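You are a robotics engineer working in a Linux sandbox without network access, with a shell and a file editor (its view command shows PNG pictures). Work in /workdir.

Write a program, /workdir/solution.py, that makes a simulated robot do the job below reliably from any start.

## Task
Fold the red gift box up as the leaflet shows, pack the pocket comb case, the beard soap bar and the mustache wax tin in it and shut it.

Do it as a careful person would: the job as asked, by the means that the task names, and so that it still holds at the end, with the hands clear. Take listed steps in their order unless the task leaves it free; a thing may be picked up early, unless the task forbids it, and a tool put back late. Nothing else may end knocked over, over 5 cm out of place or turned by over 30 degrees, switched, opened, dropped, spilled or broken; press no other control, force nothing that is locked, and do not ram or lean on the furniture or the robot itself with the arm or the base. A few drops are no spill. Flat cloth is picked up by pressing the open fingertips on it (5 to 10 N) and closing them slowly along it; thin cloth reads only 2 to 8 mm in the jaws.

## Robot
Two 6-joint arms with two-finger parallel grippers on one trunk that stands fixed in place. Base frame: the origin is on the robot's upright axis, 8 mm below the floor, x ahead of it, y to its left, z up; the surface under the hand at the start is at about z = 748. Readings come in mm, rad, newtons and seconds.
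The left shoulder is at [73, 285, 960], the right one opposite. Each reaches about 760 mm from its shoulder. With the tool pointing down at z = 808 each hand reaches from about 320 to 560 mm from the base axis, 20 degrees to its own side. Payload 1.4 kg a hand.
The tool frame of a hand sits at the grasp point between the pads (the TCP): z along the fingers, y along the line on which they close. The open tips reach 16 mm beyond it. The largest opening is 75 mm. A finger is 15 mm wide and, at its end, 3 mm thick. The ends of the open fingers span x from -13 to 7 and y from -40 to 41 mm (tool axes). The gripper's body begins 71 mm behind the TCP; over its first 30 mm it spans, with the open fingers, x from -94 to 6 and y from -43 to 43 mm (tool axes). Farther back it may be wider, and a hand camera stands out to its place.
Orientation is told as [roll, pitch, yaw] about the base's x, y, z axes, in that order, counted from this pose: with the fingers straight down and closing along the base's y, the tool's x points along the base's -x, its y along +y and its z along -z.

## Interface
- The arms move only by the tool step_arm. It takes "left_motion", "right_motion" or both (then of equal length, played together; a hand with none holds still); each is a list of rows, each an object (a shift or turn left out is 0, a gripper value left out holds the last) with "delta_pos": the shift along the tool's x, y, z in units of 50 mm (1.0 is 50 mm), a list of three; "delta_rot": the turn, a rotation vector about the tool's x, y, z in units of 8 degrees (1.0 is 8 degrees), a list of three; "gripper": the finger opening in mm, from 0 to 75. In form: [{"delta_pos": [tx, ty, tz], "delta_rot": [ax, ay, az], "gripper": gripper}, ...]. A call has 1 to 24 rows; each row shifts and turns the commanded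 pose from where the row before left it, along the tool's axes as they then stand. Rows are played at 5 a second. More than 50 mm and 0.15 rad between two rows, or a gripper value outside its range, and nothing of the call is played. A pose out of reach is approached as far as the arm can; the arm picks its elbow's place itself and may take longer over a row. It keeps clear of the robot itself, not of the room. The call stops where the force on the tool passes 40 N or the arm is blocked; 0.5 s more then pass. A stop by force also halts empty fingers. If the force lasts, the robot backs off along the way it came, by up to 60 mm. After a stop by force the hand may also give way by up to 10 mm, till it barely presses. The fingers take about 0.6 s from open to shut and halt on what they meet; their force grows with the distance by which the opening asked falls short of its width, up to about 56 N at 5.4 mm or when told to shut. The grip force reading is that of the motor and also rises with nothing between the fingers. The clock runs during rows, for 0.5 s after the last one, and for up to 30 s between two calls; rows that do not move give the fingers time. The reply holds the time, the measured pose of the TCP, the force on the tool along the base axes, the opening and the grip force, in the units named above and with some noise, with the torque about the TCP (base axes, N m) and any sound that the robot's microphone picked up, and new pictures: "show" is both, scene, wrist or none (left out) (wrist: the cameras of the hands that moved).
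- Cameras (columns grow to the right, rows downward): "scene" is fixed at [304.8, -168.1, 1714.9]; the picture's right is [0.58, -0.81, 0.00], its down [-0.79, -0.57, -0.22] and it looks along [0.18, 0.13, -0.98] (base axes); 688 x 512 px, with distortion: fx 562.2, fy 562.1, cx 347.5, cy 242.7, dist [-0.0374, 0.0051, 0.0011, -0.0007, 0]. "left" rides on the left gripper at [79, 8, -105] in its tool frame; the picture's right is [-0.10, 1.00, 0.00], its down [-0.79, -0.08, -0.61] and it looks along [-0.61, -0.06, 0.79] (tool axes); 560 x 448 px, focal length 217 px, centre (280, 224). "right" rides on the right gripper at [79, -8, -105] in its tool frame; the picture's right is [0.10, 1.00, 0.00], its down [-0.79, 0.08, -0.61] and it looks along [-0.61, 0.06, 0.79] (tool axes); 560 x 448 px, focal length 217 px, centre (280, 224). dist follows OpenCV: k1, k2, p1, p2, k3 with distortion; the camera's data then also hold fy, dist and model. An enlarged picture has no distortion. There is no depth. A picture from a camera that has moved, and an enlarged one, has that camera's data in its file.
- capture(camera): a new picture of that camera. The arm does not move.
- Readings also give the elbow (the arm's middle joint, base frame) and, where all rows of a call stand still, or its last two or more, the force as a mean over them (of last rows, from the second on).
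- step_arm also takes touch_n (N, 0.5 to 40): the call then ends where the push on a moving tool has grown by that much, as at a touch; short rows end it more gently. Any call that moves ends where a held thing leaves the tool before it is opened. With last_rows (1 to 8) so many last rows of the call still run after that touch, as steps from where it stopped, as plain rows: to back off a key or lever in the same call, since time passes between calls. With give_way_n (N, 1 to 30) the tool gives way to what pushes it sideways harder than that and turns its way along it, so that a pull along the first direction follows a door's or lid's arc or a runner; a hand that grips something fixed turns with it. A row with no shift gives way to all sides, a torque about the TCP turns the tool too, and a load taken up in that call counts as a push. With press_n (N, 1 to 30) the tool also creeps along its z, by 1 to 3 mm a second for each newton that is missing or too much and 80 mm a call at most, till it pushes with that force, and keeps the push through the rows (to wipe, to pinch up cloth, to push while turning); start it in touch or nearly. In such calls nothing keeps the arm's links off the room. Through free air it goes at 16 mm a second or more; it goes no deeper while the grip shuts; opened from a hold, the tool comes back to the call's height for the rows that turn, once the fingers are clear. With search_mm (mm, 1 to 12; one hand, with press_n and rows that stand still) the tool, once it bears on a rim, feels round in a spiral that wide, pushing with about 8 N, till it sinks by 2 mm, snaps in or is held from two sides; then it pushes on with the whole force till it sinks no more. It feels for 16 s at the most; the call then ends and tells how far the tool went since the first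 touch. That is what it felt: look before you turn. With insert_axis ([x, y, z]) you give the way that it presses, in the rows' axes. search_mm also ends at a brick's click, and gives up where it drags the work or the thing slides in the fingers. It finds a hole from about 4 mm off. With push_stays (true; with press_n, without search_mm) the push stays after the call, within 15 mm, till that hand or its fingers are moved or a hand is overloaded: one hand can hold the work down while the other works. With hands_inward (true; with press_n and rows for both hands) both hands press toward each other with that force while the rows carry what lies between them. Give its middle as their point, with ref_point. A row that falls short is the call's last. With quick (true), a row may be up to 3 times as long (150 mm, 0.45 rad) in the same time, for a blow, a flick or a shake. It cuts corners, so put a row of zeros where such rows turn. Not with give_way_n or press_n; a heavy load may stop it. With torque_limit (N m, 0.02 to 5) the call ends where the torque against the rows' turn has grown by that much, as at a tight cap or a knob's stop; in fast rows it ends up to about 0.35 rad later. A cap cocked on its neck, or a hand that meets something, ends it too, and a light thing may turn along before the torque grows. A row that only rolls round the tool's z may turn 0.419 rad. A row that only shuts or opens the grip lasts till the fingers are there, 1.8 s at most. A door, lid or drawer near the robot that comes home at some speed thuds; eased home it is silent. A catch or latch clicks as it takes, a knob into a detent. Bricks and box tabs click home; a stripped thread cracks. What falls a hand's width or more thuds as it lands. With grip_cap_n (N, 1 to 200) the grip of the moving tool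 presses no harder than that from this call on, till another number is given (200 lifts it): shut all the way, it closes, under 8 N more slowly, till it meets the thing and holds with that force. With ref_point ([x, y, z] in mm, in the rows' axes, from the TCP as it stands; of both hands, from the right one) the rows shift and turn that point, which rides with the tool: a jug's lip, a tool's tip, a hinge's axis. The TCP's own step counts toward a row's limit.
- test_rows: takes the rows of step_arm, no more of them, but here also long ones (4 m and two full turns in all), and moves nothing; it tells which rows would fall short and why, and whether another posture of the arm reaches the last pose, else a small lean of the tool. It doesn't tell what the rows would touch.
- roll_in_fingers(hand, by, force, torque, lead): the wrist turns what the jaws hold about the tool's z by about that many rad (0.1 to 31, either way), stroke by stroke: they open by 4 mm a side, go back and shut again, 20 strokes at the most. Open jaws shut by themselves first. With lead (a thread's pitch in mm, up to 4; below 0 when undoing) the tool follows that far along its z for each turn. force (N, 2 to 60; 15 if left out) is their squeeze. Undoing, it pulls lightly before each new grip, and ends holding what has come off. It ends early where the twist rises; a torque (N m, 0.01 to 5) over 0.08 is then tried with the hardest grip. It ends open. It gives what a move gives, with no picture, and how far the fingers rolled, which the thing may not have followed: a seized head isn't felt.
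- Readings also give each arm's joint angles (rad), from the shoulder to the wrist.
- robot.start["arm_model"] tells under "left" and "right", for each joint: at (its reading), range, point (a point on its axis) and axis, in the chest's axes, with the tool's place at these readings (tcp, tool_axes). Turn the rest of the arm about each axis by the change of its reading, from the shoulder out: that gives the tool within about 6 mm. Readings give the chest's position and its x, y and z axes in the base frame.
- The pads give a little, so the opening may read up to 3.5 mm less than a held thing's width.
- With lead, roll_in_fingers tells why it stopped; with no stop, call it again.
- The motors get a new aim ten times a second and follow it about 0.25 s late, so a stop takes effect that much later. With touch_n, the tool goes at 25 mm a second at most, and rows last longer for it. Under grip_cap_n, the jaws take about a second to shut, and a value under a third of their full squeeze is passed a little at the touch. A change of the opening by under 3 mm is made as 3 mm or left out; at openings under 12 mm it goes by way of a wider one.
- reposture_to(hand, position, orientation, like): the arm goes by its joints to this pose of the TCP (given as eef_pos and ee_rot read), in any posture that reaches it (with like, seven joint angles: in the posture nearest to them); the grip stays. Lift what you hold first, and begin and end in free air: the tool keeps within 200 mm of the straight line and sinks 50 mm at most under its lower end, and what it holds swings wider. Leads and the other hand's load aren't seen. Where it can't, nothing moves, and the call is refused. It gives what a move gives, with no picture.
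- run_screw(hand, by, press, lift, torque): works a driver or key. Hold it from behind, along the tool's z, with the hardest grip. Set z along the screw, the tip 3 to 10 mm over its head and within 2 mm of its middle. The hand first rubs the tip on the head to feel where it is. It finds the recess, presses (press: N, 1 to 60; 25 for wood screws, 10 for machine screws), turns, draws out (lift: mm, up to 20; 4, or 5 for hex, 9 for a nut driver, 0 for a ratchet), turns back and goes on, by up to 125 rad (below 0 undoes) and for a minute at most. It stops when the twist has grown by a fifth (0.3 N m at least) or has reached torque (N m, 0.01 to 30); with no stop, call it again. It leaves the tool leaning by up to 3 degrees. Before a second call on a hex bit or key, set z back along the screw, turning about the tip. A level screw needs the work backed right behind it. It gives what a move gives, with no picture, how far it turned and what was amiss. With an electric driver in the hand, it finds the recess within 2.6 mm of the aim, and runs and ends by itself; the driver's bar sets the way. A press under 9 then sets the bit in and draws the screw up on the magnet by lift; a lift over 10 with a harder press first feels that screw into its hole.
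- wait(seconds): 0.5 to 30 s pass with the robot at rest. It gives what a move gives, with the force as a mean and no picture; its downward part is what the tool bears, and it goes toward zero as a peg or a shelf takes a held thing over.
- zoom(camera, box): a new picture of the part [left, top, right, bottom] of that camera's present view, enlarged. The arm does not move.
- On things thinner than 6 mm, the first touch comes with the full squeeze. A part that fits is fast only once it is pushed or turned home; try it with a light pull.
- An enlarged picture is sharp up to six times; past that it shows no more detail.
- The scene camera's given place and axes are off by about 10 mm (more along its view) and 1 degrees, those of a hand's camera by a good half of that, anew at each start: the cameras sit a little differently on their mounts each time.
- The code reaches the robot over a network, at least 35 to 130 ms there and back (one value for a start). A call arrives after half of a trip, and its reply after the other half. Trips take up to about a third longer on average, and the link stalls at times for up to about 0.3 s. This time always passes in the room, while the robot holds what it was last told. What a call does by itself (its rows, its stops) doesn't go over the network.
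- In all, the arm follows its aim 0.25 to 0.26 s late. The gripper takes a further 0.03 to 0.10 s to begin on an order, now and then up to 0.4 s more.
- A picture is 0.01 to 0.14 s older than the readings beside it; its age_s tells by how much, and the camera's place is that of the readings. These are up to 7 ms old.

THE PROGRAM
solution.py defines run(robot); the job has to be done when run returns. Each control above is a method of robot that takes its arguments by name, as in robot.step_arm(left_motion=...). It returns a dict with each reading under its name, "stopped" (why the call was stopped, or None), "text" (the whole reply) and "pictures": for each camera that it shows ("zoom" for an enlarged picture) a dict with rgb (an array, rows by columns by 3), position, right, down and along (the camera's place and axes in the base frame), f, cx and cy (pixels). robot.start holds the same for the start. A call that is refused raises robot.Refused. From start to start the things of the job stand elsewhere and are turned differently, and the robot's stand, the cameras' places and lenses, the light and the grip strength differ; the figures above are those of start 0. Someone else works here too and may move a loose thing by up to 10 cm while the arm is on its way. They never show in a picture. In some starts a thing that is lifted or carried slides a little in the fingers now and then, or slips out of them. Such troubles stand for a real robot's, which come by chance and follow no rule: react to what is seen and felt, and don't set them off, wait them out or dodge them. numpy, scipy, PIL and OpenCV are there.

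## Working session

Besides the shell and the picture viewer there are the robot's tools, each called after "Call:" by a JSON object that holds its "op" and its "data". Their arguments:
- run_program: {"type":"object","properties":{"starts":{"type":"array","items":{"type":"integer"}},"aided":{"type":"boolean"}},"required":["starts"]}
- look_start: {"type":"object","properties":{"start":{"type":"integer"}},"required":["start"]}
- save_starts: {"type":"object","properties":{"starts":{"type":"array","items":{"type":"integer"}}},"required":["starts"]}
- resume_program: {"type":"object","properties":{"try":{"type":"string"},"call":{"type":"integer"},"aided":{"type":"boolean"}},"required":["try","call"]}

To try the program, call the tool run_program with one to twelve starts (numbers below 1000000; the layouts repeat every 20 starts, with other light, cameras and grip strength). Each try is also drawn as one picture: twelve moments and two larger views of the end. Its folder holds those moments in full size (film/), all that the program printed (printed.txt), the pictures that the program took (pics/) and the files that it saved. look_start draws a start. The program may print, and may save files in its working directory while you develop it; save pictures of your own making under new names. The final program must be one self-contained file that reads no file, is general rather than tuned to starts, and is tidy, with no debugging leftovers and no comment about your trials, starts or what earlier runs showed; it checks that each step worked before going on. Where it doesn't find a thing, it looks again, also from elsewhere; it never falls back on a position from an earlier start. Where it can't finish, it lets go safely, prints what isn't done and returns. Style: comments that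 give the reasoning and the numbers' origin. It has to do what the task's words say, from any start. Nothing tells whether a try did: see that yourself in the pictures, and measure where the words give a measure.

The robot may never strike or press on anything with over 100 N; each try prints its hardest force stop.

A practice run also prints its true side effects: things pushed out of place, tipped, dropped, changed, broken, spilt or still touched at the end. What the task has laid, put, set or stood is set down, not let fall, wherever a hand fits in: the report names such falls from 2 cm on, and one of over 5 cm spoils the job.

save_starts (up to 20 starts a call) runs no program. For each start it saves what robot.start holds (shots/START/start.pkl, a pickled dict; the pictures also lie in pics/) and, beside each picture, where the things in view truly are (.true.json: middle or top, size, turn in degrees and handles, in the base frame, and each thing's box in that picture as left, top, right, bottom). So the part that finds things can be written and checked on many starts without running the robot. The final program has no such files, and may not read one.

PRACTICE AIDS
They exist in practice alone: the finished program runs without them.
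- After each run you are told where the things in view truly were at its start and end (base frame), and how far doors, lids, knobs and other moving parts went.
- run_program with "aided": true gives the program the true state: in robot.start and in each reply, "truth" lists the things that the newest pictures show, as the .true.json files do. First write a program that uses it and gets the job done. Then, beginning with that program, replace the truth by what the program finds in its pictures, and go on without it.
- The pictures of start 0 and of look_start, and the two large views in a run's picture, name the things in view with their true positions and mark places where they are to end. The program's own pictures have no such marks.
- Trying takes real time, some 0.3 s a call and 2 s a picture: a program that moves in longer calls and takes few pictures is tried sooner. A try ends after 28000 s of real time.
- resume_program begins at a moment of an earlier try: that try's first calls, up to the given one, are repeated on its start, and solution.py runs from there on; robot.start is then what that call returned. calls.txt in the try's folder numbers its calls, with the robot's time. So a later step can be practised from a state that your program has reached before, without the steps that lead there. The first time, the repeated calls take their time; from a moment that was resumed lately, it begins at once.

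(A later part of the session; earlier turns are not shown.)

Call:
{"op": "run_program", "data": {"starts": [142,143,145,147,149,151,152,153,154,155,158,174]}}

```text
start 142: the program ran to its end; ended at 1901 s after 1108 calls; force stops 0; side effects: none; picture: runs/146_start142/film.png
truly, at the start (base frame, mm): red gift box middle [294.0, -11.0, 743.0], turned -96.0 degrees; pocket comb case middle [451.0, -274.0, 750.0], turned 103.0 degrees; red gift box inside top [298.0, -12.0, 744.0], turned -96.0 degrees; beard soap bar middle [376.0, -442.0, 752.0], turned -41.0 degrees; mustache wax tin middle [416.0, 338.0, 751.0], turned 178.0 degrees; red gift box front wall middle [210.0, -2.0, 743.0], turned to 0.0 degrees (shut 90.0, open 0.0); red gift box left outer wall middle [306.0, 106.0, 743.0], turned to -0.0 degrees (shut 90.0, open 0.0); red gift box left front ear middle [223.0, 107.0, 743.0], turned to -0.0 degrees (shut 90.0, open 0.0); red gift box left wall top middle [310.0, 137.0, 743.0], turned to 0.0 degrees (shut 90.0, open 0.0); red gift box back wall middle [379.0, -20.0, 743.0], turned to -0.0 degrees (shut 90.0, open 0.0); red gift box right wall top middle [279.0, -159.0, 743.0], turned to 0.0 degrees (shut 90.0, open 0.0); red gift box right inner wall middle [276.0, -190.0, 743.0], turned to 0.0 degrees (shut 90.0, open 0.0); red gift box right outer wall middle [282.0, -128.0, 743.0], turned to -0.0 degrees (shut 90.0, open 0.0); red gift box left back ear middle [389.0, 90.0, 743.0], turned to 0.0 degrees (shut 90.0, open 0.0); red gift box left inner wall middle [313.0, 167.0, 743.0], turned to 0.0 degrees (shut 90.0, open 0.0); red gift box right back ear middle [366.0, -130.0, 743.0], turned to 0.0 degrees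 (shut 90.0, open 0.0)
truly, at the end (base frame, mm): red gift box middle [395.0, -1.0, 743.0], turned -95.0 degrees; pocket comb case middle [382.0, -19.0, 752.0], turned -91.0 degrees; red gift box inside top [399.0, -2.0, 744.0], turned -95.0 degrees; mustache wax tin middle [425.0, 42.0, 753.0], turned -120.0 degrees; red gift box right wall top middle [388.0, -87.0, 801.0], turned to 95.5 degrees (shut 90.0, open 0.0); red gift box left wall top middle [402.0, 84.0, 801.0], turned to 96.3 degrees (shut 90.0, open 0.0); red gift box right outer wall middle [388.0, -90.0, 772.0], turned to 89.6 degrees (shut 90.0, open 0.0); red gift box left outer wall middle [402.0, 87.0, 772.0], turned to 89.6 degrees (shut 90.0, open 0.0); red gift box right lid wing middle [388.0, -81.0, 777.0], turned to 91.5 degrees (shut 90.0, open 0.0); red gift box left lid wing middle [401.0, 78.0, 778.0], turned to 91.7 degrees (shut 90.0, open 0.0); red gift box left inner wall middle [402.0, 82.0, 772.0], turned to 83.9 degrees (shut 90.0, open 0.0); red gift box right back ear middle [419.0, -90.0, 770.0], turned to 89.5 degrees (shut 90.0, open 0.0); red gift box left back ear middle [433.0, 82.0, 770.0], turned to 89.5 degrees (shut 90.0, open 0.0); red gift box lid middle [395.0, -1.0, 799.0], turned to 91.1 degrees (shut 90.0, open 0.0); red gift box front wall middle [339.0, 3.0, 772.0], turned to 89.3 degrees (shut 90.0, open 0.0); red gift box tuck flap middle [341.0, 3.0, 771.0], turned to 88.5 degrees (shut 90.0, open 0.0)
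truly, parts that move: red gift box front wall turns from 90 (shut) to 0 (open) degrees: 0 at the start, 0 to 153.3 on the way, 89.3 at the end; red gift box left outer wall turns from 90 (shut) to 0 (open) degrees: -0 at the start, -0.3 to 90.5 on the way, 89.6 at the end; red gift box left front ear turns from 90 (shut) to 0 (open) degrees: -0 at the start, -28.9 to 155.8 on the way, 89.5 at the end; red gift box left wall top turns from 90 (shut) to 0 (open) degrees: 0 at the start, -0.4 to 103.2 on the way, 96.3 at the end; red gift box back wall turns from 90 (shut) to 0 (open) degrees: -0 at the start, -0 to 152.8 on the way, 91.1 at the end; red gift box right wall top turns from 90 (shut) to 0 (open) degrees: 0 at the start, -0.2 to 103.1 on the way, 95.5 at the end; red gift box right inner wall turns from 90 (shut) to 0 (open) degrees: 0 at the start, 0 to 106.6 on the way, 84.1 at the end; red gift box right outer wall turns from 90 (shut) to 0 (open) degrees: -0 at the start, -1.6 to 90.5 on the way, 89.6 at the end
pack the comb case: the comb case is no longer where it was
The box is folded, packed and shut.

start 143: the program ran to its end; ended at 2191 s after 1371 calls; force stops 0; side effects: none; picture: runs/146_start143/film.png
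truly, at the start (base frame, mm): red gift box middle [444.0, 45.0, 743.0], turned 85.0 degrees; pocket comb case middle [342.0, -272.0, 750.0], turned 20.0 degrees; red gift box inside top [440.0, 46.0, 744.0], turned 85.0 degrees; beard soap bar middle [234.0, -167.0, 751.0], turned -73.0 degrees; mustache wax tin middle [283.0, 230.0, 751.0], turned 34.0 degrees; red gift box right lid wing middle [283.0, 162.0, 743.0], turned to 0.0 degrees (shut 90.0, open 0.0); red gift box lid middle [276.0, 61.0, 743.0], turned to -0.0 degrees (shut 90.0, open 0.0); red gift box back wall middle [359.0, 53.0, 743.0], turned to -0.0 degrees (shut 90.0, open 0.0); red gift box right back ear middle [371.0, 163.0, 743.0], turned to 0.0 degrees (shut 90.0, open 0.0); red gift box left back ear middle [351.0, -57.0, 743.0], turned to 0.0 degrees (shut 90.0, open 0.0); red gift box left lid wing middle [265.0, -41.0, 743.0], turned to 0.0 degrees (shut 90.0, open 0.0); red gift box left inner wall middle [428.0, -134.0, 743.0], turned to 0.0 degrees (shut 90.0, open 0.0); red gift box tuck flap middle [195.0, 68.0, 743.0], turned to -0.0 degrees (shut 90.0, open 0.0); red gift box left wall top middle [430.0, -103.0, 743.0], turned to 0.0 degrees (shut 90.0, open 0.0); red gift box left outer wall middle [433.0, -72.0, 743.0], turned to -0.0 degrees (shut 90.0, open 0.0); red gift box right outer wall middle [455.0, 162.0, 743.0], turned to -0.0 degrees (shut 90.0, open 0.0)
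truly, at the end (base frame, mm): red gift box middle [388.0, -1.0, 743.0], turned -91.0 degrees; red gift box inside top [392.0, -1.0, 744.0], turned -91.0 degrees; mustache wax tin middle [411.0, 45.0, 753.0], turned 127.0 degrees; red gift box left wall top middle [391.0, 85.0, 801.0], turned to 95.8 degrees (shut 90.0, open 0.0); red gift box right wall top middle [386.0, -87.0, 801.0], turned to 93.4 degrees (shut 90.0, open 0.0); red gift box left front ear middle [359.0, 86.0, 771.0], turned to 89.5 degrees (shut 90.0, open 0.0); red gift box right front ear middle [355.0, -86.0, 771.0], turned to 89.5 degrees (shut 90.0, open 0.0); red gift box left outer wall middle [391.0, 87.0, 772.0], turned to 89.6 degrees (shut 90.0, open 0.0); red gift box left lid wing middle [390.0, 79.0, 777.0], turned to 89.6 degrees (shut 90.0, open 0.0); red gift box left inner wall middle [391.0, 82.0, 772.0], turned to 83.5 degrees (shut 90.0, open 0.0); red gift box right outer wall middle [386.0, -90.0, 772.0], turned to 89.6 degrees (shut 90.0, open 0.0); red gift box right lid wing middle [386.0, -81.0, 777.0], turned to 89.0 degrees (shut 90.0, open 0.0); red gift box right inner wall middle [386.0, -84.0, 772.0], turned to 85.9 degrees (shut 90.0, open 0.0); red gift box left back ear middle [422.0, 84.0, 770.0], turned to 89.5 degrees (shut 90.0, open 0.0); red gift box right back ear middle [417.0, -88.0, 770.0], turned to 89.5 degrees (shut 90.0, open 0.0); red gift box lid middle [389.0, -1.0, 799.0], turned to 91.2 degrees (shut 90.0, open 0.0)
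truly, parts that move: red gift box right lid wing turns from 90 (shut) to 0 (open) degrees: 0 at the start, 0 to 149.8 on the way, 89 at the end; red gift box lid turns from 90 (shut) to 0 (open) degrees: -0 at the start, -3.9 to 91.2 on the way, 91.2 at the end; red gift box back wall turns from 90 (shut) to 0 (open) degrees: -0 at the start, -0.1 to 150.3 on the way, 91 at the end; red gift box right back ear turns from 90 (shut) to 0 (open) degrees: 0 at the start, -25.8 to 159.9 on the way, 89.5 at the end; red gift box left back ear turns from 90 (shut) to 0 (open) degrees: 0 at the start, -23 to 157.3 on the way, 89.5 at the end; red gift box left lid wing turns from 90 (shut) to 0 (open) degrees: 0 at the start, 0 to 151.6 on the way, 89.6 at the end; red gift box left inner wall turns from 90 (shut) to 0 (open) degrees: 0 at the start, 0 to 99.3 on the way, 83.5 at the end; red gift box tuck flap turns from 90 (shut) to 0 (open) degrees: -0 at the start, -1 to 131.4 on the way, 88.4 at the end
move the comb case aside: stopped in row 6 (right hand): the held thing left the tool; the commanded pose is now the measured one
move the soap bar aside: the soap bar had to be drawn within reach
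pack the soap bar: stopped in row 24 (right hand): the held thing left the tool; the commanded pose is now the measured one
The box is folded, packed and shut.

start 145: the program ran to its end; ended at 1998 s after 1202 calls; force stops 1, the hardest at 40 N; side effects: none; picture: runs/146_start145/film.png
truly, at the start (base frame, mm): red gift box middle [305.0, -30.0, 745.0], turned -110.0 degrees; pocket comb case middle [344.0, -309.0, 752.0], turned -39.0 degrees; red gift box inside top [309.0, -31.0, 746.0], turned -110.0 degrees; beard soap bar middle [491.0, -230.0, 753.0], turned -38.0 degrees; mustache wax tin middle [349.0, 317.0, 753.0], turned 9.0 degrees; red gift box right back ear middle [347.0, -162.0, 745.0], turned to 0.0 degrees (shut 90.0, open 0.0); red gift box right wall top middle [255.0, -170.0, 745.0], turned to 0.0 degrees (shut 90.0, open 0.0); red gift box right lid wing middle [432.0, -183.0, 745.0], turned to 0.0 degrees (shut 90.0, open 0.0); red gift box right inner wall middle [245.0, -199.0, 745.0], turned to 0.0 degrees (shut 90.0, open 0.0); red gift box right outer wall middle [266.0, -141.0, 745.0], turned to -0.0 degrees (shut 90.0, open 0.0); red gift box back wall middle [385.0, -59.0, 745.0], turned to -0.0 degrees (shut 90.0, open 0.0); red gift box lid middle [464.0, -87.0, 745.0], turned to -0.0 degrees (shut 90.0, open 0.0); red gift box left front ear middle [264.0, 102.0, 745.0], turned to -0.0 degrees (shut 90.0, open 0.0); red gift box right front ear middle [190.0, -106.0, 745.0], turned to -0.0 degrees (shut 90.0, open 0.0); red gift box left outer wall middle [345.0, 81.0, 745.0], turned to -0.0 degrees (shut 90.0, open 0.0); red gift box left wall top middle [355.0, 110.0, 745.0], turned to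 0.0 degrees (shut 90.0, open 0.0)
truly, at the end (base frame, mm): red gift box middle [389.0, 2.0, 745.0], turned -95.0 degrees; red gift box inside top [393.0, 2.0, 746.0], turned -95.0 degrees; beard soap bar middle [415.0, -34.0, 755.0], turned 84.0 degrees; mustache wax tin middle [422.0, 45.0, 755.0], turned 68.0 degrees; red gift box left wall top middle [397.0, 88.0, 803.0], turned to 96.6 degrees (shut 90.0, open 0.0); red gift box right wall top middle [382.0, -84.0, 803.0], turned to 95.6 degrees (shut 90.0, open 0.0); red gift box left front ear middle [366.0, 91.0, 773.0], turned to 89.5 degrees (shut 90.0, open 0.0); red gift box left outer wall middle [398.0, 90.0, 774.0], turned to 89.6 degrees (shut 90.0, open 0.0); red gift box left lid wing middle [396.0, 81.0, 779.0], turned to 91.5 degrees (shut 90.0, open 0.0); red gift box left inner wall middle [397.0, 86.0, 774.0], turned to 83.6 degrees (shut 90.0, open 0.0); red gift box right outer wall middle [381.0, -86.0, 774.0], turned to 89.6 degrees (shut 90.0, open 0.0); red gift box right lid wing middle [381.0, -76.0, 779.0], turned to 94.1 degrees (shut 90.0, open 0.0); red gift box left back ear middle [428.0, 85.0, 772.0], turned to 89.5 degrees (shut 90.0, open 0.0); red gift box right back ear middle [412.0, -86.0, 772.0], turned to 89.5 degrees (shut 90.0, open 0.0); red gift box front wall middle [333.0, 7.0, 773.0], turned to 89.3 degrees (shut 90.0, open 0.0); red gift box lid middle [389.0, 2.0, 801.0], turned to 90.9 degrees (shut 90.0, open 0.0)
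truly, parts that move: red gift box right back ear turns from 90 (shut) to 0 (open) degrees: 0 at the start, -27.6 to 159.4 on the way, 89.5 at the end; red gift box right wall top turns from 90 (shut) to 0 (open) degrees: 0 at the start, -0.6 to 103.3 on the way, 95.6 at the end; red gift box right lid wing turns from 90 (shut) to 0 (open) degrees: 0 at the start, -1.5 to 159 on the way, 94.1 at the end; red gift box right inner wall turns from 90 (shut) to 0 (open) degrees: 0 at the start, 0 to 107.6 on the way, 84.1 at the end; red gift box right outer wall turns from 90 (shut) to 0 (open) degrees: -0 at the start, -2 to 90.6 on the way, 89.6 at the end; red gift box back wall turns from 90 (shut) to 0 (open) degrees: -0 at the start, -0 to 151.5 on the way, 91.1 at the end; red gift box lid turns from 90 (shut) to 0 (open) degrees: -0 at the start, -3.3 to 91 on the way, 90.9 at the end; red gift box left front ear turns from 90 (shut) to 0 (open) degrees: -0 at the start, -27.5 to 155.5 on the way, 89.5 at the end
fold the right back_ear: stopped in row 12 (left hand): the force on the tool passed its limit at 40 N (the readings are from after the stop); the commanded pose is now the measured one
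The box is folded, packed and shut.

start 147: the program ran to its end; ended at 1952 s after 1194 calls; force stops 0; side effects: none; picture: runs/146_start147/film.png
truly, at the start (base frame, mm): red gift box middle [339.0, 69.0, 742.0], turned -112.0 degrees; pocket comb case middle [513.0, -251.0, 749.0], turned -8.0 degrees; red gift box inside top [342.0, 67.0, 743.0], turned -112.0 degrees; beard soap bar middle [342.0, -277.0, 751.0], turned -62.0 degrees; mustache wax tin middle [469.0, 218.0, 752.0], turned -138.0 degrees; red gift box front wall middle [260.0, 101.0, 742.0], turned to -0.0 degrees (shut 90.0, open 0.0); red gift box left front ear middle [304.0, 203.0, 742.0], turned to -0.0 degrees (shut 90.0, open 0.0); red gift box left outer wall middle [383.0, 177.0, 742.0], turned to -0.0 degrees (shut 90.0, open 0.0); red gift box left wall top middle [395.0, 206.0, 742.0], turned to 0.0 degrees (shut 90.0, open 0.0); red gift box back wall middle [417.0, 36.0, 742.0], turned to 0.0 degrees (shut 90.0, open 0.0); red gift box left back ear middle [458.0, 139.0, 742.0], turned to 0.0 degrees (shut 90.0, open 0.0); red gift box right inner wall middle [270.0, -98.0, 742.0], turned to -0.0 degrees (shut 90.0, open 0.0); red gift box left inner wall middle [407.0, 235.0, 742.0], turned to 0.0 degrees (shut 90.0, open 0.0); red gift box right front ear middle [219.0, -2.0, 742.0], turned to -0.0 degrees (shut 90.0, open 0.0); red gift box right outer wall middle [294.0, -40.0, 742.0], turned to -0.0 degrees (shut 90.0, open 0.0); red gift box right wall top middle [282.0, -69.0, 742.0], turned to -0.0 degrees (shut 90.0, open 0.0)
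truly, at the end (base frame, mm): red gift box middle [391.0, -4.0, 742.0], turned -92.0 degrees; pocket comb case middle [370.0, -21.0, 751.0], turned 87.0 degrees; red gift box inside top [395.0, -5.0, 743.0], turned -92.0 degrees; mustache wax tin middle [414.0, 41.0, 752.0], turned -49.0 degrees; red gift box right wall top middle [388.0, -91.0, 800.0], turned to 94.8 degrees (shut 90.0, open 0.0); red gift box left wall top middle [394.0, 82.0, 800.0], turned to 96.0 degrees (shut 90.0, open 0.0); red gift box left front ear middle [363.0, 83.0, 770.0], turned to 89.5 degrees (shut 90.0, open 0.0); red gift box right outer wall middle [388.0, -93.0, 772.0], turned to 89.6 degrees (shut 90.0, open 0.0); red gift box left outer wall middle [394.0, 84.0, 772.0], turned to 89.6 degrees (shut 90.0, open 0.0); red gift box right lid wing middle [387.0, -83.0, 777.0], turned to 93.8 degrees (shut 90.0, open 0.0); red gift box left lid wing middle [393.0, 75.0, 777.0], turned to 91.7 degrees (shut 90.0, open 0.0); red gift box left inner wall middle [394.0, 79.0, 771.0], turned to 83.9 degrees (shut 90.0, open 0.0); red gift box right back ear middle [419.0, -92.0, 769.0], turned to 89.5 degrees (shut 90.0, open 0.0); red gift box left back ear middle [425.0, 80.0, 769.0], turned to 89.5 degrees (shut 90.0, open 0.0); red gift box lid middle [391.0, -4.0, 798.0], turned to 91.1 degrees (shut 90.0, open 0.0); red gift box front wall middle [335.0, -2.0, 771.0], turned to 89.3 degrees (shut 90.0, open 0.0)
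truly, parts that move: red gift box front wall turns from 90 (shut) to 0 (open) degrees: -0 at the start, -0 to 155.3 on the way, 89.3 at the end; red gift box left front ear turns from 90 (shut) to 0 (open) degrees: -0 at the start, -37.5 to 158.6 on the way, 89.5 at the end; red gift box left outer wall turns from 90 (shut) to 0 (open) degrees: -0 at the start, -0.1 to 90.5 on the way, 89.6 at the end; red gift box left wall top turns from 90 (shut) to 0 (open) degrees: 0 at the start, -0.6 to 100.9 on the way, 96 at the end; red gift box back wall turns from 90 (shut) to 0 (open) degrees: 0 at the start, 0 to 152.6 on the way, 91.1 at the end; red gift box left back ear turns from 90 (shut) to 0 (open) degrees: 0 at the start, -27.5 to 154.3 on the way, 89.5 at the end; red gift box right inner wall turns from 90 (shut) to 0 (open) degrees: -0 at the start, -0 to 105.3 on the way, 84.5 at the end; red gift box left inner wall turns from 90 (shut) to 0 (open) degrees: 0 at the start, -0.5 to 104.6 on the way, 83.9 at the end
pack the soap bar: the soap bar is no longer where it was
The box is folded, packed and shut.

start 149: the program ran to its end; ended at 2008 s after 1202 calls; force stops 0; side effects: none; picture: runs/146_start149/film.png
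truly, at the start (base frame, mm): red gift box middle [417.0, 44.0, 749.0], turned -138.0 degrees; pocket comb case middle [534.0, -263.0, 756.0], turned 2.0 degrees; red gift box inside top [420.0, 41.0, 750.0], turned -138.0 degrees; beard soap bar middle [413.0, -228.0, 757.0], turned 131.0 degrees; mustache wax tin middle [418.0, 331.0, 757.0], turned 18.0 degrees; red gift box front wall middle [361.0, 107.0, 749.0], turned to 0.0 degrees (shut 90.0, open 0.0); red gift box left front ear middle [444.0, 180.0, 749.0], turned to -0.0 degrees (shut 90.0, open 0.0); red gift box right back ear middle [391.0, -92.0, 749.0], turned to 0.0 degrees (shut 90.0, open 0.0); red gift box right lid wing middle [455.0, -151.0, 749.0], turned to 0.0 degrees (shut 90.0, open 0.0); red gift box right inner wall middle [283.0, -76.0, 749.0], turned to 0.0 degrees (shut 90.0, open 0.0); red gift box right wall top middle [306.0, -55.0, 749.0], turned to 0.0 degrees (shut 90.0, open 0.0); red gift box right outer wall middle [330.0, -34.0, 749.0], turned to -0.0 degrees (shut 90.0, open 0.0); red gift box right front ear middle [279.0, 33.0, 749.0], turned to -0.0 degrees (shut 90.0, open 0.0); red gift box left outer wall middle [505.0, 122.0, 749.0], turned to -0.0 degrees (shut 90.0, open 0.0); red gift box left wall top middle [528.0, 143.0, 749.0], turned to 0.0 degrees (shut 90.0, open 0.0); red gift box left inner wall middle [551.0, 164.0, 749.0], turned to 0.0 degrees (shut 90.0, open 0.0)
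truly, at the end (base frame, mm): red gift box middle [385.0, 6.0, 749.0], turned -89.0 degrees; pocket comb case middle [368.0, -9.0, 758.0], turned 93.0 degrees; red gift box inside top [389.0, 6.0, 750.0], turned -89.0 degrees; mustache wax tin middle [408.0, 50.0, 759.0], turned 81.0 degrees; red gift box left wall top middle [383.0, 92.0, 807.0], turned to 96.6 degrees (shut 90.0, open 0.0); red gift box right wall top middle [386.0, -80.0, 807.0], turned to 95.7 degrees (shut 90.0, open 0.0); red gift box left front ear middle [352.0, 92.0, 777.0], turned to 89.5 degrees (shut 90.0, open 0.0); red gift box right front ear middle [355.0, -80.0, 777.0], turned to 89.5 degrees (shut 90.0, open 0.0); red gift box left outer wall middle [383.0, 95.0, 778.0], turned to 89.6 degrees (shut 90.0, open 0.0); red gift box right outer wall middle [386.0, -82.0, 778.0], turned to 89.6 degrees (shut 90.0, open 0.0); red gift box left inner wall middle [383.0, 90.0, 778.0], turned to 83.6 degrees (shut 90.0, open 0.0); red gift box right lid wing middle [385.0, -72.0, 783.0], turned to 94.0 degrees (shut 90.0, open 0.0); red gift box right back ear middle [417.0, -79.0, 776.0], turned to 89.5 degrees (shut 90.0, open 0.0); red gift box lid middle [385.0, 6.0, 805.0], turned to 91.1 degrees (shut 90.0, open 0.0); red gift box front wall middle [328.0, 5.0, 777.0], turned to 89.3 degrees (shut 90.0, open 0.0); red gift box tuck flap middle [330.0, 5.0, 777.0], turned to 88.5 degrees (shut 90.0, open 0.0)
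truly, parts that move: red gift box front wall turns from 90 (shut) to 0 (open) degrees: 0 at the start, 0 to 154 on the way, 89.3 at the end; red gift box left front ear turns from 90 (shut) to 0 (open) degrees: -0 at the start, -31.7 to 157.1 on the way, 89.5 at the end; red gift box right back ear turns from 90 (shut) to 0 (open) degrees: 0 at the start, -27.6 to 159.7 on the way, 89.5 at the end; red gift box right lid wing turns from 90 (shut) to 0 (open) degrees: 0 at the start, -2.4 to 158.8 on the way, 94 at the end; red gift box right inner wall turns from 90 (shut) to 0 (open) degrees: 0 at the start, -0.4 to 96.9 on the way, 84.1 at the end; red gift box right wall top turns from 90 (shut) to 0 (open) degrees: 0 at the start, -0.5 to 103.3 on the way, 95.7 at the end; red gift box right outer wall turns from 90 (shut) to 0 (open) degrees: -0 at the start, -0.2 to 90.5 on the way, 89.6 at the end; red gift box right front ear turns from 90 (shut) to 0 (open) degrees: -0 at the start, -33.6 to 155.8 on the way, 89.5 at the end
pack the wax tin: stopped in row 4 (left hand): the held thing left the tool; the commanded pose is now the measured one
The box is folded, packed and shut.

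start 151: the program ran to its end; ended at 2026 s after 1199 calls; force stops 0; side effects: none; picture: runs/146_start151/film.png
truly, at the start (base frame, mm): red gift box middle [309.0, -145.0, 737.0], turned -131.0 degrees; pocket comb case middle [465.0, -308.0, 746.0], turned -64.0 degrees; red gift box inside top [312.0, -147.0, 738.0], turned -131.0 degrees; beard soap bar middle [317.0, -315.0, 747.0], turned 86.0 degrees; mustache wax tin middle [392.0, 194.0, 745.0], turned 111.0 degrees; red gift box left front ear middle [319.0, -7.0, 737.0], turned to -0.0 degrees (shut 90.0, open 0.0); red gift box front wall middle [245.0, -89.0, 737.0], turned to 0.0 degrees (shut 90.0, open 0.0); red gift box left outer wall middle [386.0, -56.0, 737.0], turned to -0.0 degrees (shut 90.0, open 0.0); red gift box left wall top middle [407.0, -32.0, 737.0], turned to -0.0 degrees (shut 90.0, open 0.0); red gift box left inner wall middle [427.0, -9.0, 737.0], turned to -0.0 degrees (shut 90.0, open 0.0); red gift box right back ear middle [299.0, -283.0, 737.0], turned to -0.0 degrees (shut 90.0, open 0.0); red gift box right lid wing middle [371.0, -333.0, 737.0], turned to -0.0 degrees (shut 90.0, open 0.0); red gift box right outer wall middle [232.0, -233.0, 737.0], turned to 0.0 degrees (shut 90.0, open 0.0); red gift box right wall top middle [211.0, -257.0, 737.0], turned to 0.0 degrees (shut 90.0, open 0.0); red gift box back wall middle [373.0, -200.0, 737.0], turned to -0.0 degrees (shut 90.0, open 0.0); red gift box right inner wall middle [191.0, -280.0, 737.0], turned to 0.0 degrees (shut 90.0, open 0.0)
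truly, at the end (base frame, mm): red gift box middle [389.0, 0.0, 737.0], turned -90.0 degrees; pocket comb case middle [372.0, -9.0, 746.0], turned 85.0 degrees; red gift box inside top [393.0, 0.0, 738.0], turned -90.0 degrees; mustache wax tin middle [418.0, 46.0, 747.0], turned -153.0 degrees; red gift box left wall top middle [389.0, 87.0, 795.0], turned to 95.2 degrees (shut 90.0, open 0.0); red gift box right wall top middle [389.0, -86.0, 795.0], turned to 95.8 degrees (shut 90.0, open 0.0); red gift box left front ear middle [357.0, 86.0, 765.0], turned to 89.5 degrees (shut 90.0, open 0.0); red gift box left outer wall middle [389.0, 89.0, 766.0], turned to 89.6 degrees (shut 90.0, open 0.0); red gift box left lid wing middle [388.0, 80.0, 771.0], turned to 91.9 degrees (shut 90.0, open 0.0); red gift box left inner wall middle [389.0, 84.0, 766.0], turned to 84.1 degrees (shut 90.0, open 0.0); red gift box right outer wall middle [389.0, -88.0, 766.0], turned to 89.6 degrees (shut 90.0, open 0.0); red gift box right lid wing middle [388.0, -80.0, 771.0], turned to 89.4 degrees (shut 90.0, open 0.0); red gift box right inner wall middle [389.0, -83.0, 766.0], turned to 84.0 degrees (shut 90.0, open 0.0); red gift box left back ear middle [420.0, 87.0, 764.0], turned to 89.5 degrees (shut 90.0, open 0.0); red gift box lid middle [389.0, 0.0, 793.0], turned to 91.1 degrees (shut 90.0, open 0.0); red gift box front wall middle [333.0, 0.0, 766.0], turned to 89.4 degrees (shut 90.0, open 0.0)
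truly, parts that move: red gift box left front ear turns from 90 (shut) to 0 (open) degrees: -0 at the start, -38.8 to 155.4 on the way, 89.5 at the end; red gift box front wall turns from 90 (shut) to 0 (open) degrees: 0 at the start, 0 to 155.2 on the way, 89.4 at the end; red gift box left outer wall turns from 90 (shut) to 0 (open) degrees: -0 at the start, -0.2 to 90.5 on the way, 89.6 at the end; red gift box left wall top turns from 90 (shut) to 0 (open) degrees: -0 at the start, -0.2 to 99.5 on the way, 95.2 at the end; red gift box left inner wall turns from 90 (shut) to 0 (open) degrees: -0 at the start, -0 to 108.2 on the way, 84.1 at the end; red gift box right back ear turns from 90 (shut) to 0 (open) degrees: -0 at the start, -27.6 to 158.6 on the way, 89.5 at the end; red gift box right lid wing turns from 90 (shut) to 0 (open) degrees: -0 at the start, -0 to 151.4 on the way, 89.4 at the end; red gift box right outer wall turns from 90 (shut) to 0 (open) degrees: 0 at the start, -0.5 to 90.4 on the way, 89.6 at the end
The box is folded, packed and shut.

start 152: the program ran to its end; ended at 2008 s after 1171 calls; force stops 0; side effects: none; picture: runs/146_start152/film.png
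truly, at the start (base frame, mm): red gift box middle [315.0, -67.0, 738.0], turned -98.0 degrees; pocket comb case middle [261.0, -258.0, 747.0], turned -108.0 degrees; red gift box inside top [319.0, -68.0, 739.0], turned -98.0 degrees; beard soap bar middle [401.0, -245.0, 747.0], turned 18.0 degrees; mustache wax tin middle [325.0, 319.0, 746.0], turned -61.0 degrees; red gift box left front ear middle [247.0, 54.0, 738.0], turned to -0.0 degrees (shut 90.0, open 0.0); red gift box left outer wall middle [331.0, 49.0, 738.0], turned to -0.0 degrees (shut 90.0, open 0.0); red gift box left wall top middle [335.0, 80.0, 738.0], turned to 0.0 degrees (shut 90.0, open 0.0); red gift box left inner wall middle [340.0, 111.0, 738.0], turned to 0.0 degrees (shut 90.0, open 0.0); red gift box front wall middle [231.0, -55.0, 738.0], turned to 0.0 degrees (shut 90.0, open 0.0); red gift box right wall top middle [294.0, -214.0, 738.0], turned to -0.0 degrees (shut 90.0, open 0.0); red gift box right inner wall middle [290.0, -245.0, 738.0], turned to -0.0 degrees (shut 90.0, open 0.0); red gift box right outer wall middle [299.0, -183.0, 738.0], turned to -0.0 degrees (shut 90.0, open 0.0); red gift box right back ear middle [382.0, -188.0, 738.0], turned to 0.0 degrees (shut 90.0, open 0.0); red gift box left back ear middle [413.0, 31.0, 738.0], turned to 0.0 degrees (shut 90.0, open 0.0); red gift box right front ear middle [217.0, -165.0, 738.0], turned to -0.0 degrees (shut 90.0, open 0.0)
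truly, at the end (base frame, mm): red gift box middle [383.0, 0.0, 738.0], turned -91.0 degrees; red gift box inside top [387.0, 0.0, 739.0], turned -91.0 degrees; mustache wax tin middle [405.0, 41.0, 748.0], turned -1.0 degrees; red gift box left wall top middle [386.0, 86.0, 796.0], turned to 96.5 degrees (shut 90.0, open 0.0); red gift box right wall top middle [381.0, -86.0, 796.0], turned to 95.6 degrees (shut 90.0, open 0.0); red gift box left outer wall middle [386.0, 89.0, 767.0], turned to 89.6 degrees (shut 90.0, open 0.0); red gift box left lid wing middle [385.0, 79.0, 772.0], turned to 91.5 degrees (shut 90.0, open 0.0); red gift box left inner wall middle [386.0, 84.0, 767.0], turned to 83.8 degrees (shut 90.0, open 0.0); red gift box right outer wall middle [381.0, -88.0, 767.0], turned to 89.6 degrees (shut 90.0, open 0.0); red gift box right lid wing middle [381.0, -79.0, 772.0], turned to 92.9 degrees (shut 90.0, open 0.0); red gift box left back ear middle [416.0, 85.0, 765.0], turned to 89.5 degrees (shut 90.0, open 0.0); red gift box right back ear middle [412.0, -87.0, 765.0], turned to 89.5 degrees (shut 90.0, open 0.0); red gift box lid middle [383.0, 0.0, 794.0], turned to 91.1 degrees (shut 90.0, open 0.0); red gift box front wall middle [327.0, 1.0, 767.0], turned to 89.3 degrees (shut 90.0, open 0.0); red gift box tuck flap middle [329.0, 1.0, 766.0], turned to 88.5 degrees (shut 90.0, open 0.0); red gift box back wall middle [439.0, -1.0, 767.0], turned to 91.1 degrees (shut 90.0, open 0.0)
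truly, parts that move: red gift box left front ear turns from 90 (shut) to 0 (open) degrees: -0 at the start, -33.4 to 157.7 on the way, 89.5 at the end; red gift box left outer wall turns from 90 (shut) to 0 (open) degrees: -0 at the start, -0.1 to 90.5 on the way, 89.6 at the end; red gift box left wall top turns from 90 (shut) to 0 (open) degrees: 0 at the start, -0.9 to 102.2 on the way, 96.5 at the end; red gift box left inner wall turns from 90 (shut) to 0 (open) degrees: 0 at the start, 0 to 109.2 on the way, 83.8 at the end; red gift box front wall turns from 90 (shut) to 0 (open) degrees: 0 at the start, 0 to 154.3 on the way, 89.3 at the end; red gift box right wall top turns from 90 (shut) to 0 (open) degrees: -0 at the start, -0.6 to 103.1 on the way, 95.6 at the end; red gift box right inner wall turns from 90 (shut) to 0 (open) degrees: -0 at the start, -0.5 to 109.2 on the way, 84.2 at the end; red gift box right outer wall turns from 90 (shut) to 0 (open) degrees: -0 at the start, -0.3 to 90.5 on the way, 89.6 at the end
The box is folded, packed and shut.

start 153: the program ran to its end; ended at 2045 s after 1212 calls; force stops 1, the hardest at 40 N; side effects: none; picture: runs/146_start153/film.png
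truly, at the start (base frame, mm): red gift box middle [328.0, 72.0, 743.0], turned -101.0 degrees; pocket comb case middle [502.0, -202.0, 750.0], turned 141.0 degrees; red gift box inside top [331.0, 71.0, 744.0], turned -101.0 degrees; beard soap bar middle [301.0, -310.0, 751.0], turned 112.0 degrees; mustache wax tin middle [292.0, 377.0, 751.0], turned 29.0 degrees; red gift box right inner wall middle [295.0, -104.0, 743.0], turned to 0.0 degrees (shut 90.0, open 0.0); red gift box right wall top middle [300.0, -74.0, 743.0], turned to 0.0 degrees (shut 90.0, open 0.0); red gift box right back ear middle [389.0, -52.0, 743.0], turned to 0.0 degrees (shut 90.0, open 0.0); red gift box left outer wall middle [349.0, 188.0, 743.0], turned to -0.0 degrees (shut 90.0, open 0.0); red gift box left front ear middle [266.0, 196.0, 743.0], turned to -0.0 degrees (shut 90.0, open 0.0); red gift box right outer wall middle [306.0, -43.0, 743.0], turned to -0.0 degrees (shut 90.0, open 0.0); red gift box front wall middle [244.0, 88.0, 743.0], turned to 0.0 degrees (shut 90.0, open 0.0); red gift box left wall top middle [355.0, 218.0, 743.0], turned to 0.0 degrees (shut 90.0, open 0.0); red gift box right lid wing middle [477.0, -59.0, 743.0], turned to 0.0 degrees (shut 90.0, open 0.0); red gift box left inner wall middle [360.0, 249.0, 743.0], turned to 0.0 degrees (shut 90.0, open 0.0); red gift box left back ear middle [430.0, 165.0, 743.0], turned to 0.0 degrees (shut 90.0, open 0.0)
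truly, at the end (base frame, mm): red gift box middle [392.0, 1.0, 743.0], turned -91.0 degrees; pocket comb case middle [382.0, -11.0, 752.0], turned -89.0 degrees; red gift box inside top [396.0, 1.0, 744.0], turned -91.0 degrees; mustache wax tin middle [422.0, 46.0, 753.0], turned -63.0 degrees; red gift box left wall top middle [394.0, 88.0, 800.0], turned to 95.5 degrees (shut 90.0, open 0.0); red gift box right wall top middle [391.0, -85.0, 800.0], turned to 95.1 degrees (shut 90.0, open 0.0); red gift box left front ear middle [362.0, 88.0, 770.0], turned to 89.7 degrees (shut 90.0, open 0.0); red gift box left outer wall middle [394.0, 90.0, 772.0], turned to 89.6 degrees (shut 90.0, open 0.0); red gift box right outer wall middle [391.0, -87.0, 772.0], turned to 89.6 degrees (shut 90.0, open 0.0); red gift box left inner wall middle [394.0, 85.0, 772.0], turned to 83.8 degrees (shut 90.0, open 0.0); red gift box left lid wing middle [393.0, 80.0, 777.0], turned to 93.4 degrees (shut 90.0, open 0.0); red gift box right lid wing middle [390.0, -79.0, 777.0], turned to 89.3 degrees (shut 90.0, open 0.0); red gift box right inner wall middle [391.0, -82.0, 772.0], turned to 84.4 degrees (shut 90.0, open 0.0); red gift box left back ear middle [425.0, 87.0, 770.0], turned to 90.0 degrees (shut 90.0, open 0.0); red gift box right back ear middle [422.0, -85.0, 770.0], turned to 89.5 degrees (shut 90.0, open 0.0); red gift box lid middle [392.0, 1.0, 799.0], turned to 91.1 degrees (shut 90.0, open 0.0)
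truly, parts that move: red gift box right inner wall turns from 90 (shut) to 0 (open) degrees: 0 at the start, 0 to 109.8 on the way, 84.4 at the end; red gift box right wall top turns from 90 (shut) to 0 (open) degrees: 0 at the start, -0.3 to 100.7 on the way, 95.1 at the end; red gift box right back ear turns from 90 (shut) to 0 (open) degrees: 0 at the start, -27.6 to 156.5 on the way, 89.5 at the end; red gift box left outer wall turns from 90 (shut) to 0 (open) degrees: -0 at the start, -0.3 to 90.6 on the way, 89.6 at the end; red gift box left front ear turns from 90 (shut) to 0 (open) degrees: -0 at the start, -35 to 155.7 on the way, 89.7 at the end; red gift box right outer wall turns from 90 (shut) to 0 (open) degrees: -0 at the start, -0.9 to 90.5 on the way, 89.6 at the end; red gift box front wall turns from 90 (shut) to 0 (open) degrees: 0 at the start, 0 to 154.1 on the way, 89.3 at the end; red gift box left wall top turns from 90 (shut) to 0 (open) degrees: 0 at the start, -1.5 to 100 on the way, 95.5 at the end
fold the left back_ear: stopped in row 12 (right hand): the force on the tool passed its limit at 40 N (the readings are from after the stop); the commanded pose is now the measured one
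The box is folded, packed and shut.

start 154: the program ran to its end; ended at 1428 s after 823 calls; force stops 2, the hardest at 40 N; side effects: none; picture: runs/146_start154/film.png
truly, at the start (base frame, mm): red gift box middle [298.0, -159.0, 742.0], turned -97.0 degrees; pocket comb case middle [478.0, -444.0, 749.0], turned 73.0 degrees; red gift box inside top [302.0, -159.0, 743.0], turned -97.0 degrees; beard soap bar middle [292.0, -422.0, 750.0], turned 68.0 degrees; mustache wax tin middle [326.0, 195.0, 750.0], turned -111.0 degrees; red gift box left wall top middle [315.0, -11.0, 742.0], turned to 0.0 degrees (shut 90.0, open 0.0); red gift box left outer wall middle [311.0, -42.0, 742.0], turned to -0.0 degrees (shut 90.0, open 0.0); red gift box left front ear middle [228.0, -40.0, 742.0], turned to -0.0 degrees (shut 90.0, open 0.0); red gift box left inner wall middle [318.0, 19.0, 742.0], turned to 0.0 degrees (shut 90.0, open 0.0); red gift box left back ear middle [393.0, -59.0, 742.0], turned to 0.0 degrees (shut 90.0, open 0.0); red gift box front wall middle [214.0, -149.0, 742.0], turned to 0.0 degrees (shut 90.0, open 0.0); red gift box right outer wall middle [285.0, -276.0, 742.0], turned to -0.0 degrees (shut 90.0, open 0.0); red gift box right wall top middle [281.0, -307.0, 742.0], turned to 0.0 degrees (shut 90.0, open 0.0); red gift box right inner wall middle [278.0, -338.0, 742.0], turned to 0.0 degrees (shut 90.0, open 0.0); red gift box right front ear middle [203.0, -259.0, 742.0], turned to -0.0 degrees (shut 90.0, open 0.0); red gift box right back ear middle [368.0, -278.0, 742.0], turned to 0.0 degrees (shut 90.0, open 0.0)
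truly, at the end (base frame, mm): red gift box middle [394.0, -1.0, 742.0], turned -91.0 degrees; pocket comb case middle [478.0, -444.0, 749.0], turned 73.0 degrees; red gift box inside top [398.0, -1.0, 743.0], turned -91.0 degrees; beard soap bar middle [348.0, -442.0, 750.0], turned 158.0 degrees; mustache wax tin middle [421.0, 358.0, 750.0], turned -80.0 degrees; red gift box right inner wall middle [392.0, -149.0, 782.0], turned to 82.4 degrees (shut 90.0, open 0.0); red gift box left lid wing middle [453.0, 100.0, 857.0], turned to -0.1 degrees (shut 90.0, open 0.0); red gift box right wall top middle [392.0, -149.0, 753.0], turned to 1.5 degrees (shut 90.0, open 0.0); red gift box right lid wing middle [451.0, -104.0, 857.0], turned to -0.5 degrees (shut 90.0, open 0.0); red gift box left wall top middle [395.0, 85.0, 800.0], turned to 88.1 degrees (shut 90.0, open 0.0); red gift box left outer wall middle [395.0, 87.0, 771.0], turned to 89.5 degrees (shut 90.0, open 0.0); red gift box right front ear middle [361.0, -86.0, 770.0], turned to 91.9 degrees (shut 90.0, open 0.0); red gift box right outer wall middle [392.0, -118.0, 747.0], turned to 10.2 degrees (shut 90.0, open 0.0); red gift box left inner wall middle [395.0, 82.0, 772.0], turned to 91.9 degrees (shut 90.0, open 0.0); red gift box left back ear middle [427.0, 84.0, 770.0], turned to 89.5 degrees (shut 90.0, open 0.0); red gift box right back ear middle [425.0, -86.0, 770.0], turned to 92.5 degrees (shut 90.0, open 0.0)
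truly, parts that move: red gift box left wall top turns from 90 (shut) to 0 (open) degrees: 0 at the start, -0.2 to 102.1 on the way, 88.1 at the end; red gift box left outer wall turns from 90 (shut) to 0 (open) degrees: -0 at the start, -0.3 to 90.5 on the way, 89.5 at the end; red gift box left front ear turns from 90 (shut) to 0 (open) degrees: -0 at the start, -31 to 156.7 on the way, 89.5 at the end; red gift box left inner wall turns from 90 (shut) to 0 (open) degrees: 0 at the start, 0 to 99.3 on the way, 91.9 at the end; red gift box left back ear turns from 90 (shut) to 0 (open) degrees: 0 at the start, -32.8 to 162.7 on the way, 89.5 at the end; red gift box front wall turns from 90 (shut) to 0 (open) degrees: 0 at the start, 0 to 153.1 on the way, 88.2 at the end; red gift box right outer wall turns from 90 (shut) to 0 (open) degrees: -0 at the start, -0.2 to 14.9 on the way, 10.2 at the end; red gift box right wall top turns from 90 (shut) to 0 (open) degrees: 0 at the start, -0.6 to 14.9 on the way, 1.5 at the end
fold the left back_ear: stopped in row 11 (right hand): the force on the tool passed its limit at 40 N (the readings are from after the stop); the commanded pose is now the measured one
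fold the left back_ear: stopped in row 12 (right hand): the force on the tool passed its limit at 40 N (the readings are from after the stop); the commanded pose is now the measured one
Stopped: could not fold the right outer.  Not done: fold right side, pack things, make room for flaps, fold flaps, shut lid

start 155: the program ran to its end; ended at 2199 s after 1253 calls; force stops 0; side effects: none; picture: runs/146_start155/film.png
truly, at the start (base frame, mm): red gift box middle [421.0, 48.0, 744.0], turned 8.0 degrees; pocket comb case middle [533.0, -148.0, 751.0], turned 154.0 degrees; red gift box inside top [420.0, 52.0, 745.0], turned 8.0 degrees; beard soap bar middle [408.0, -253.0, 753.0], turned -169.0 degrees; mustache wax tin middle [220.0, 203.0, 752.0], turned 91.0 degrees; red gift box left back ear middle [300.0, 115.0, 744.0], turned to 0.0 degrees (shut 90.0, open 0.0); red gift box left wall top middle [273.0, 27.0, 744.0], turned to 0.0 degrees (shut 90.0, open 0.0); red gift box left inner wall middle [243.0, 23.0, 744.0], turned to 0.0 degrees (shut 90.0, open 0.0); red gift box left outer wall middle [304.0, 32.0, 744.0], turned to -0.0 degrees (shut 90.0, open 0.0); red gift box left lid wing middle [296.0, 203.0, 744.0], turned to 0.0 degrees (shut 90.0, open 0.0); red gift box left front ear middle [323.0, -50.0, 744.0], turned to -0.0 degrees (shut 90.0, open 0.0); red gift box back wall middle [409.0, 132.0, 744.0], turned to -0.0 degrees (shut 90.0, open 0.0); red gift box lid middle [397.0, 215.0, 744.0], turned to -0.0 degrees (shut 90.0, open 0.0); red gift box front wall middle [433.0, -36.0, 744.0], turned to 0.0 degrees (shut 90.0, open 0.0); red gift box tuck flap middle [386.0, 295.0, 744.0], turned to -0.0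 degrees (shut 90.0, open 0.0); red gift box right back ear middle [519.0, 146.0, 744.0], turned to 0.0 degrees (shut 90.0, open 0.0)
truly, at the end (base frame, mm): red gift box middle [400.0, -1.0, 744.0], turned -95.0 degrees; pocket comb case middle [379.0, -14.0, 753.0], turned -100.0 degrees; red gift box inside top [404.0, -2.0, 745.0], turned -95.0 degrees; beard soap bar middle [421.0, -38.0, 755.0], turned -95.0 degrees; red gift box right lid wing middle [391.0, -79.0, 822.0], turned to 94.8 degrees (shut 90.0, open 0.0); red gift box left lid wing middle [405.0, 77.0, 822.0], turned to 94.5 degrees (shut 90.0, open 0.0); red gift box right wall top middle [392.0, -87.0, 802.0], turned to 93.0 degrees (shut 90.0, open 0.0); red gift box left wall top middle [409.0, 85.0, 802.0], turned to 95.7 degrees (shut 90.0, open 0.0); red gift box right front ear middle [361.0, -84.0, 772.0], turned to 89.5 degrees (shut 90.0, open 0.0); red gift box right outer wall middle [392.0, -89.0, 773.0], turned to 89.6 degrees (shut 90.0, open 0.0); red gift box right inner wall middle [392.0, -84.0, 773.0], turned to 86.2 degrees (shut 90.0, open 0.0); red gift box left outer wall middle [409.0, 87.0, 773.0], turned to 89.6 degrees (shut 90.0, open 0.0); red gift box left inner wall middle [408.0, 82.0, 773.0], turned to 83.6 degrees (shut 90.0, open 0.0); red gift box right back ear middle [423.0, -90.0, 771.0], turned to 89.5 degrees (shut 90.0, open 0.0); red gift box left back ear middle [439.0, 82.0, 771.0], turned to 89.5 degrees (shut 90.0, open 0.0); red gift box tuck flap middle [351.0, 4.0, 858.0], turned to 76.4 degrees (shut 90.0, open 0.0)
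truly, parts that move: red gift box left back ear turns from 90 (shut) to 0 (open) degrees: 0 at the start, -28.1 to 159.6 on the way, 89.5 at the end; red gift box left wall top turns from 90 (shut) to 0 (open) degrees: 0 at the start, -0.8 to 99.1 on the way, 95.7 at the end; red gift box left inner wall turns from 90 (shut) to 0 (open) degrees: 0 at the start, 0 to 106.8 on the way, 83.6 at the end; red gift box left outer wall turns from 90 (shut) to 0 (open) degrees: -0 at the start, -0 to 90.5 on the way, 89.6 at the end; red gift box left lid wing turns from 90 (shut) to 0 (open) degrees: 0 at the start, -0.2 to 159.7 on the way, 94.5 at the end; red gift box left front ear turns from 90 (shut) to 0 (open) degrees: -0 at the start, -30.1 to 157.1 on the way, 89.7 at the end; red gift box back wall turns from 90 (shut) to 0 (open) degrees: -0 at the start, -0 to 152.8 on the way, 91.2 at the end; red gift box lid turns from 90 (shut) to 0 (open) degrees: -0 at the start, -3 to 80.2 on the way, 48.6 at the end
move the wax tin aside: the wax tin had to be drawn within reach
fold the lid: a pose was out of reach
Stopped: could not fold the lid.  Not done: shut lid

start 158: the program ran to its end; ended at 1905 s after 1122 calls; force stops 0; side effects: none; picture: runs/146_start158/film.png
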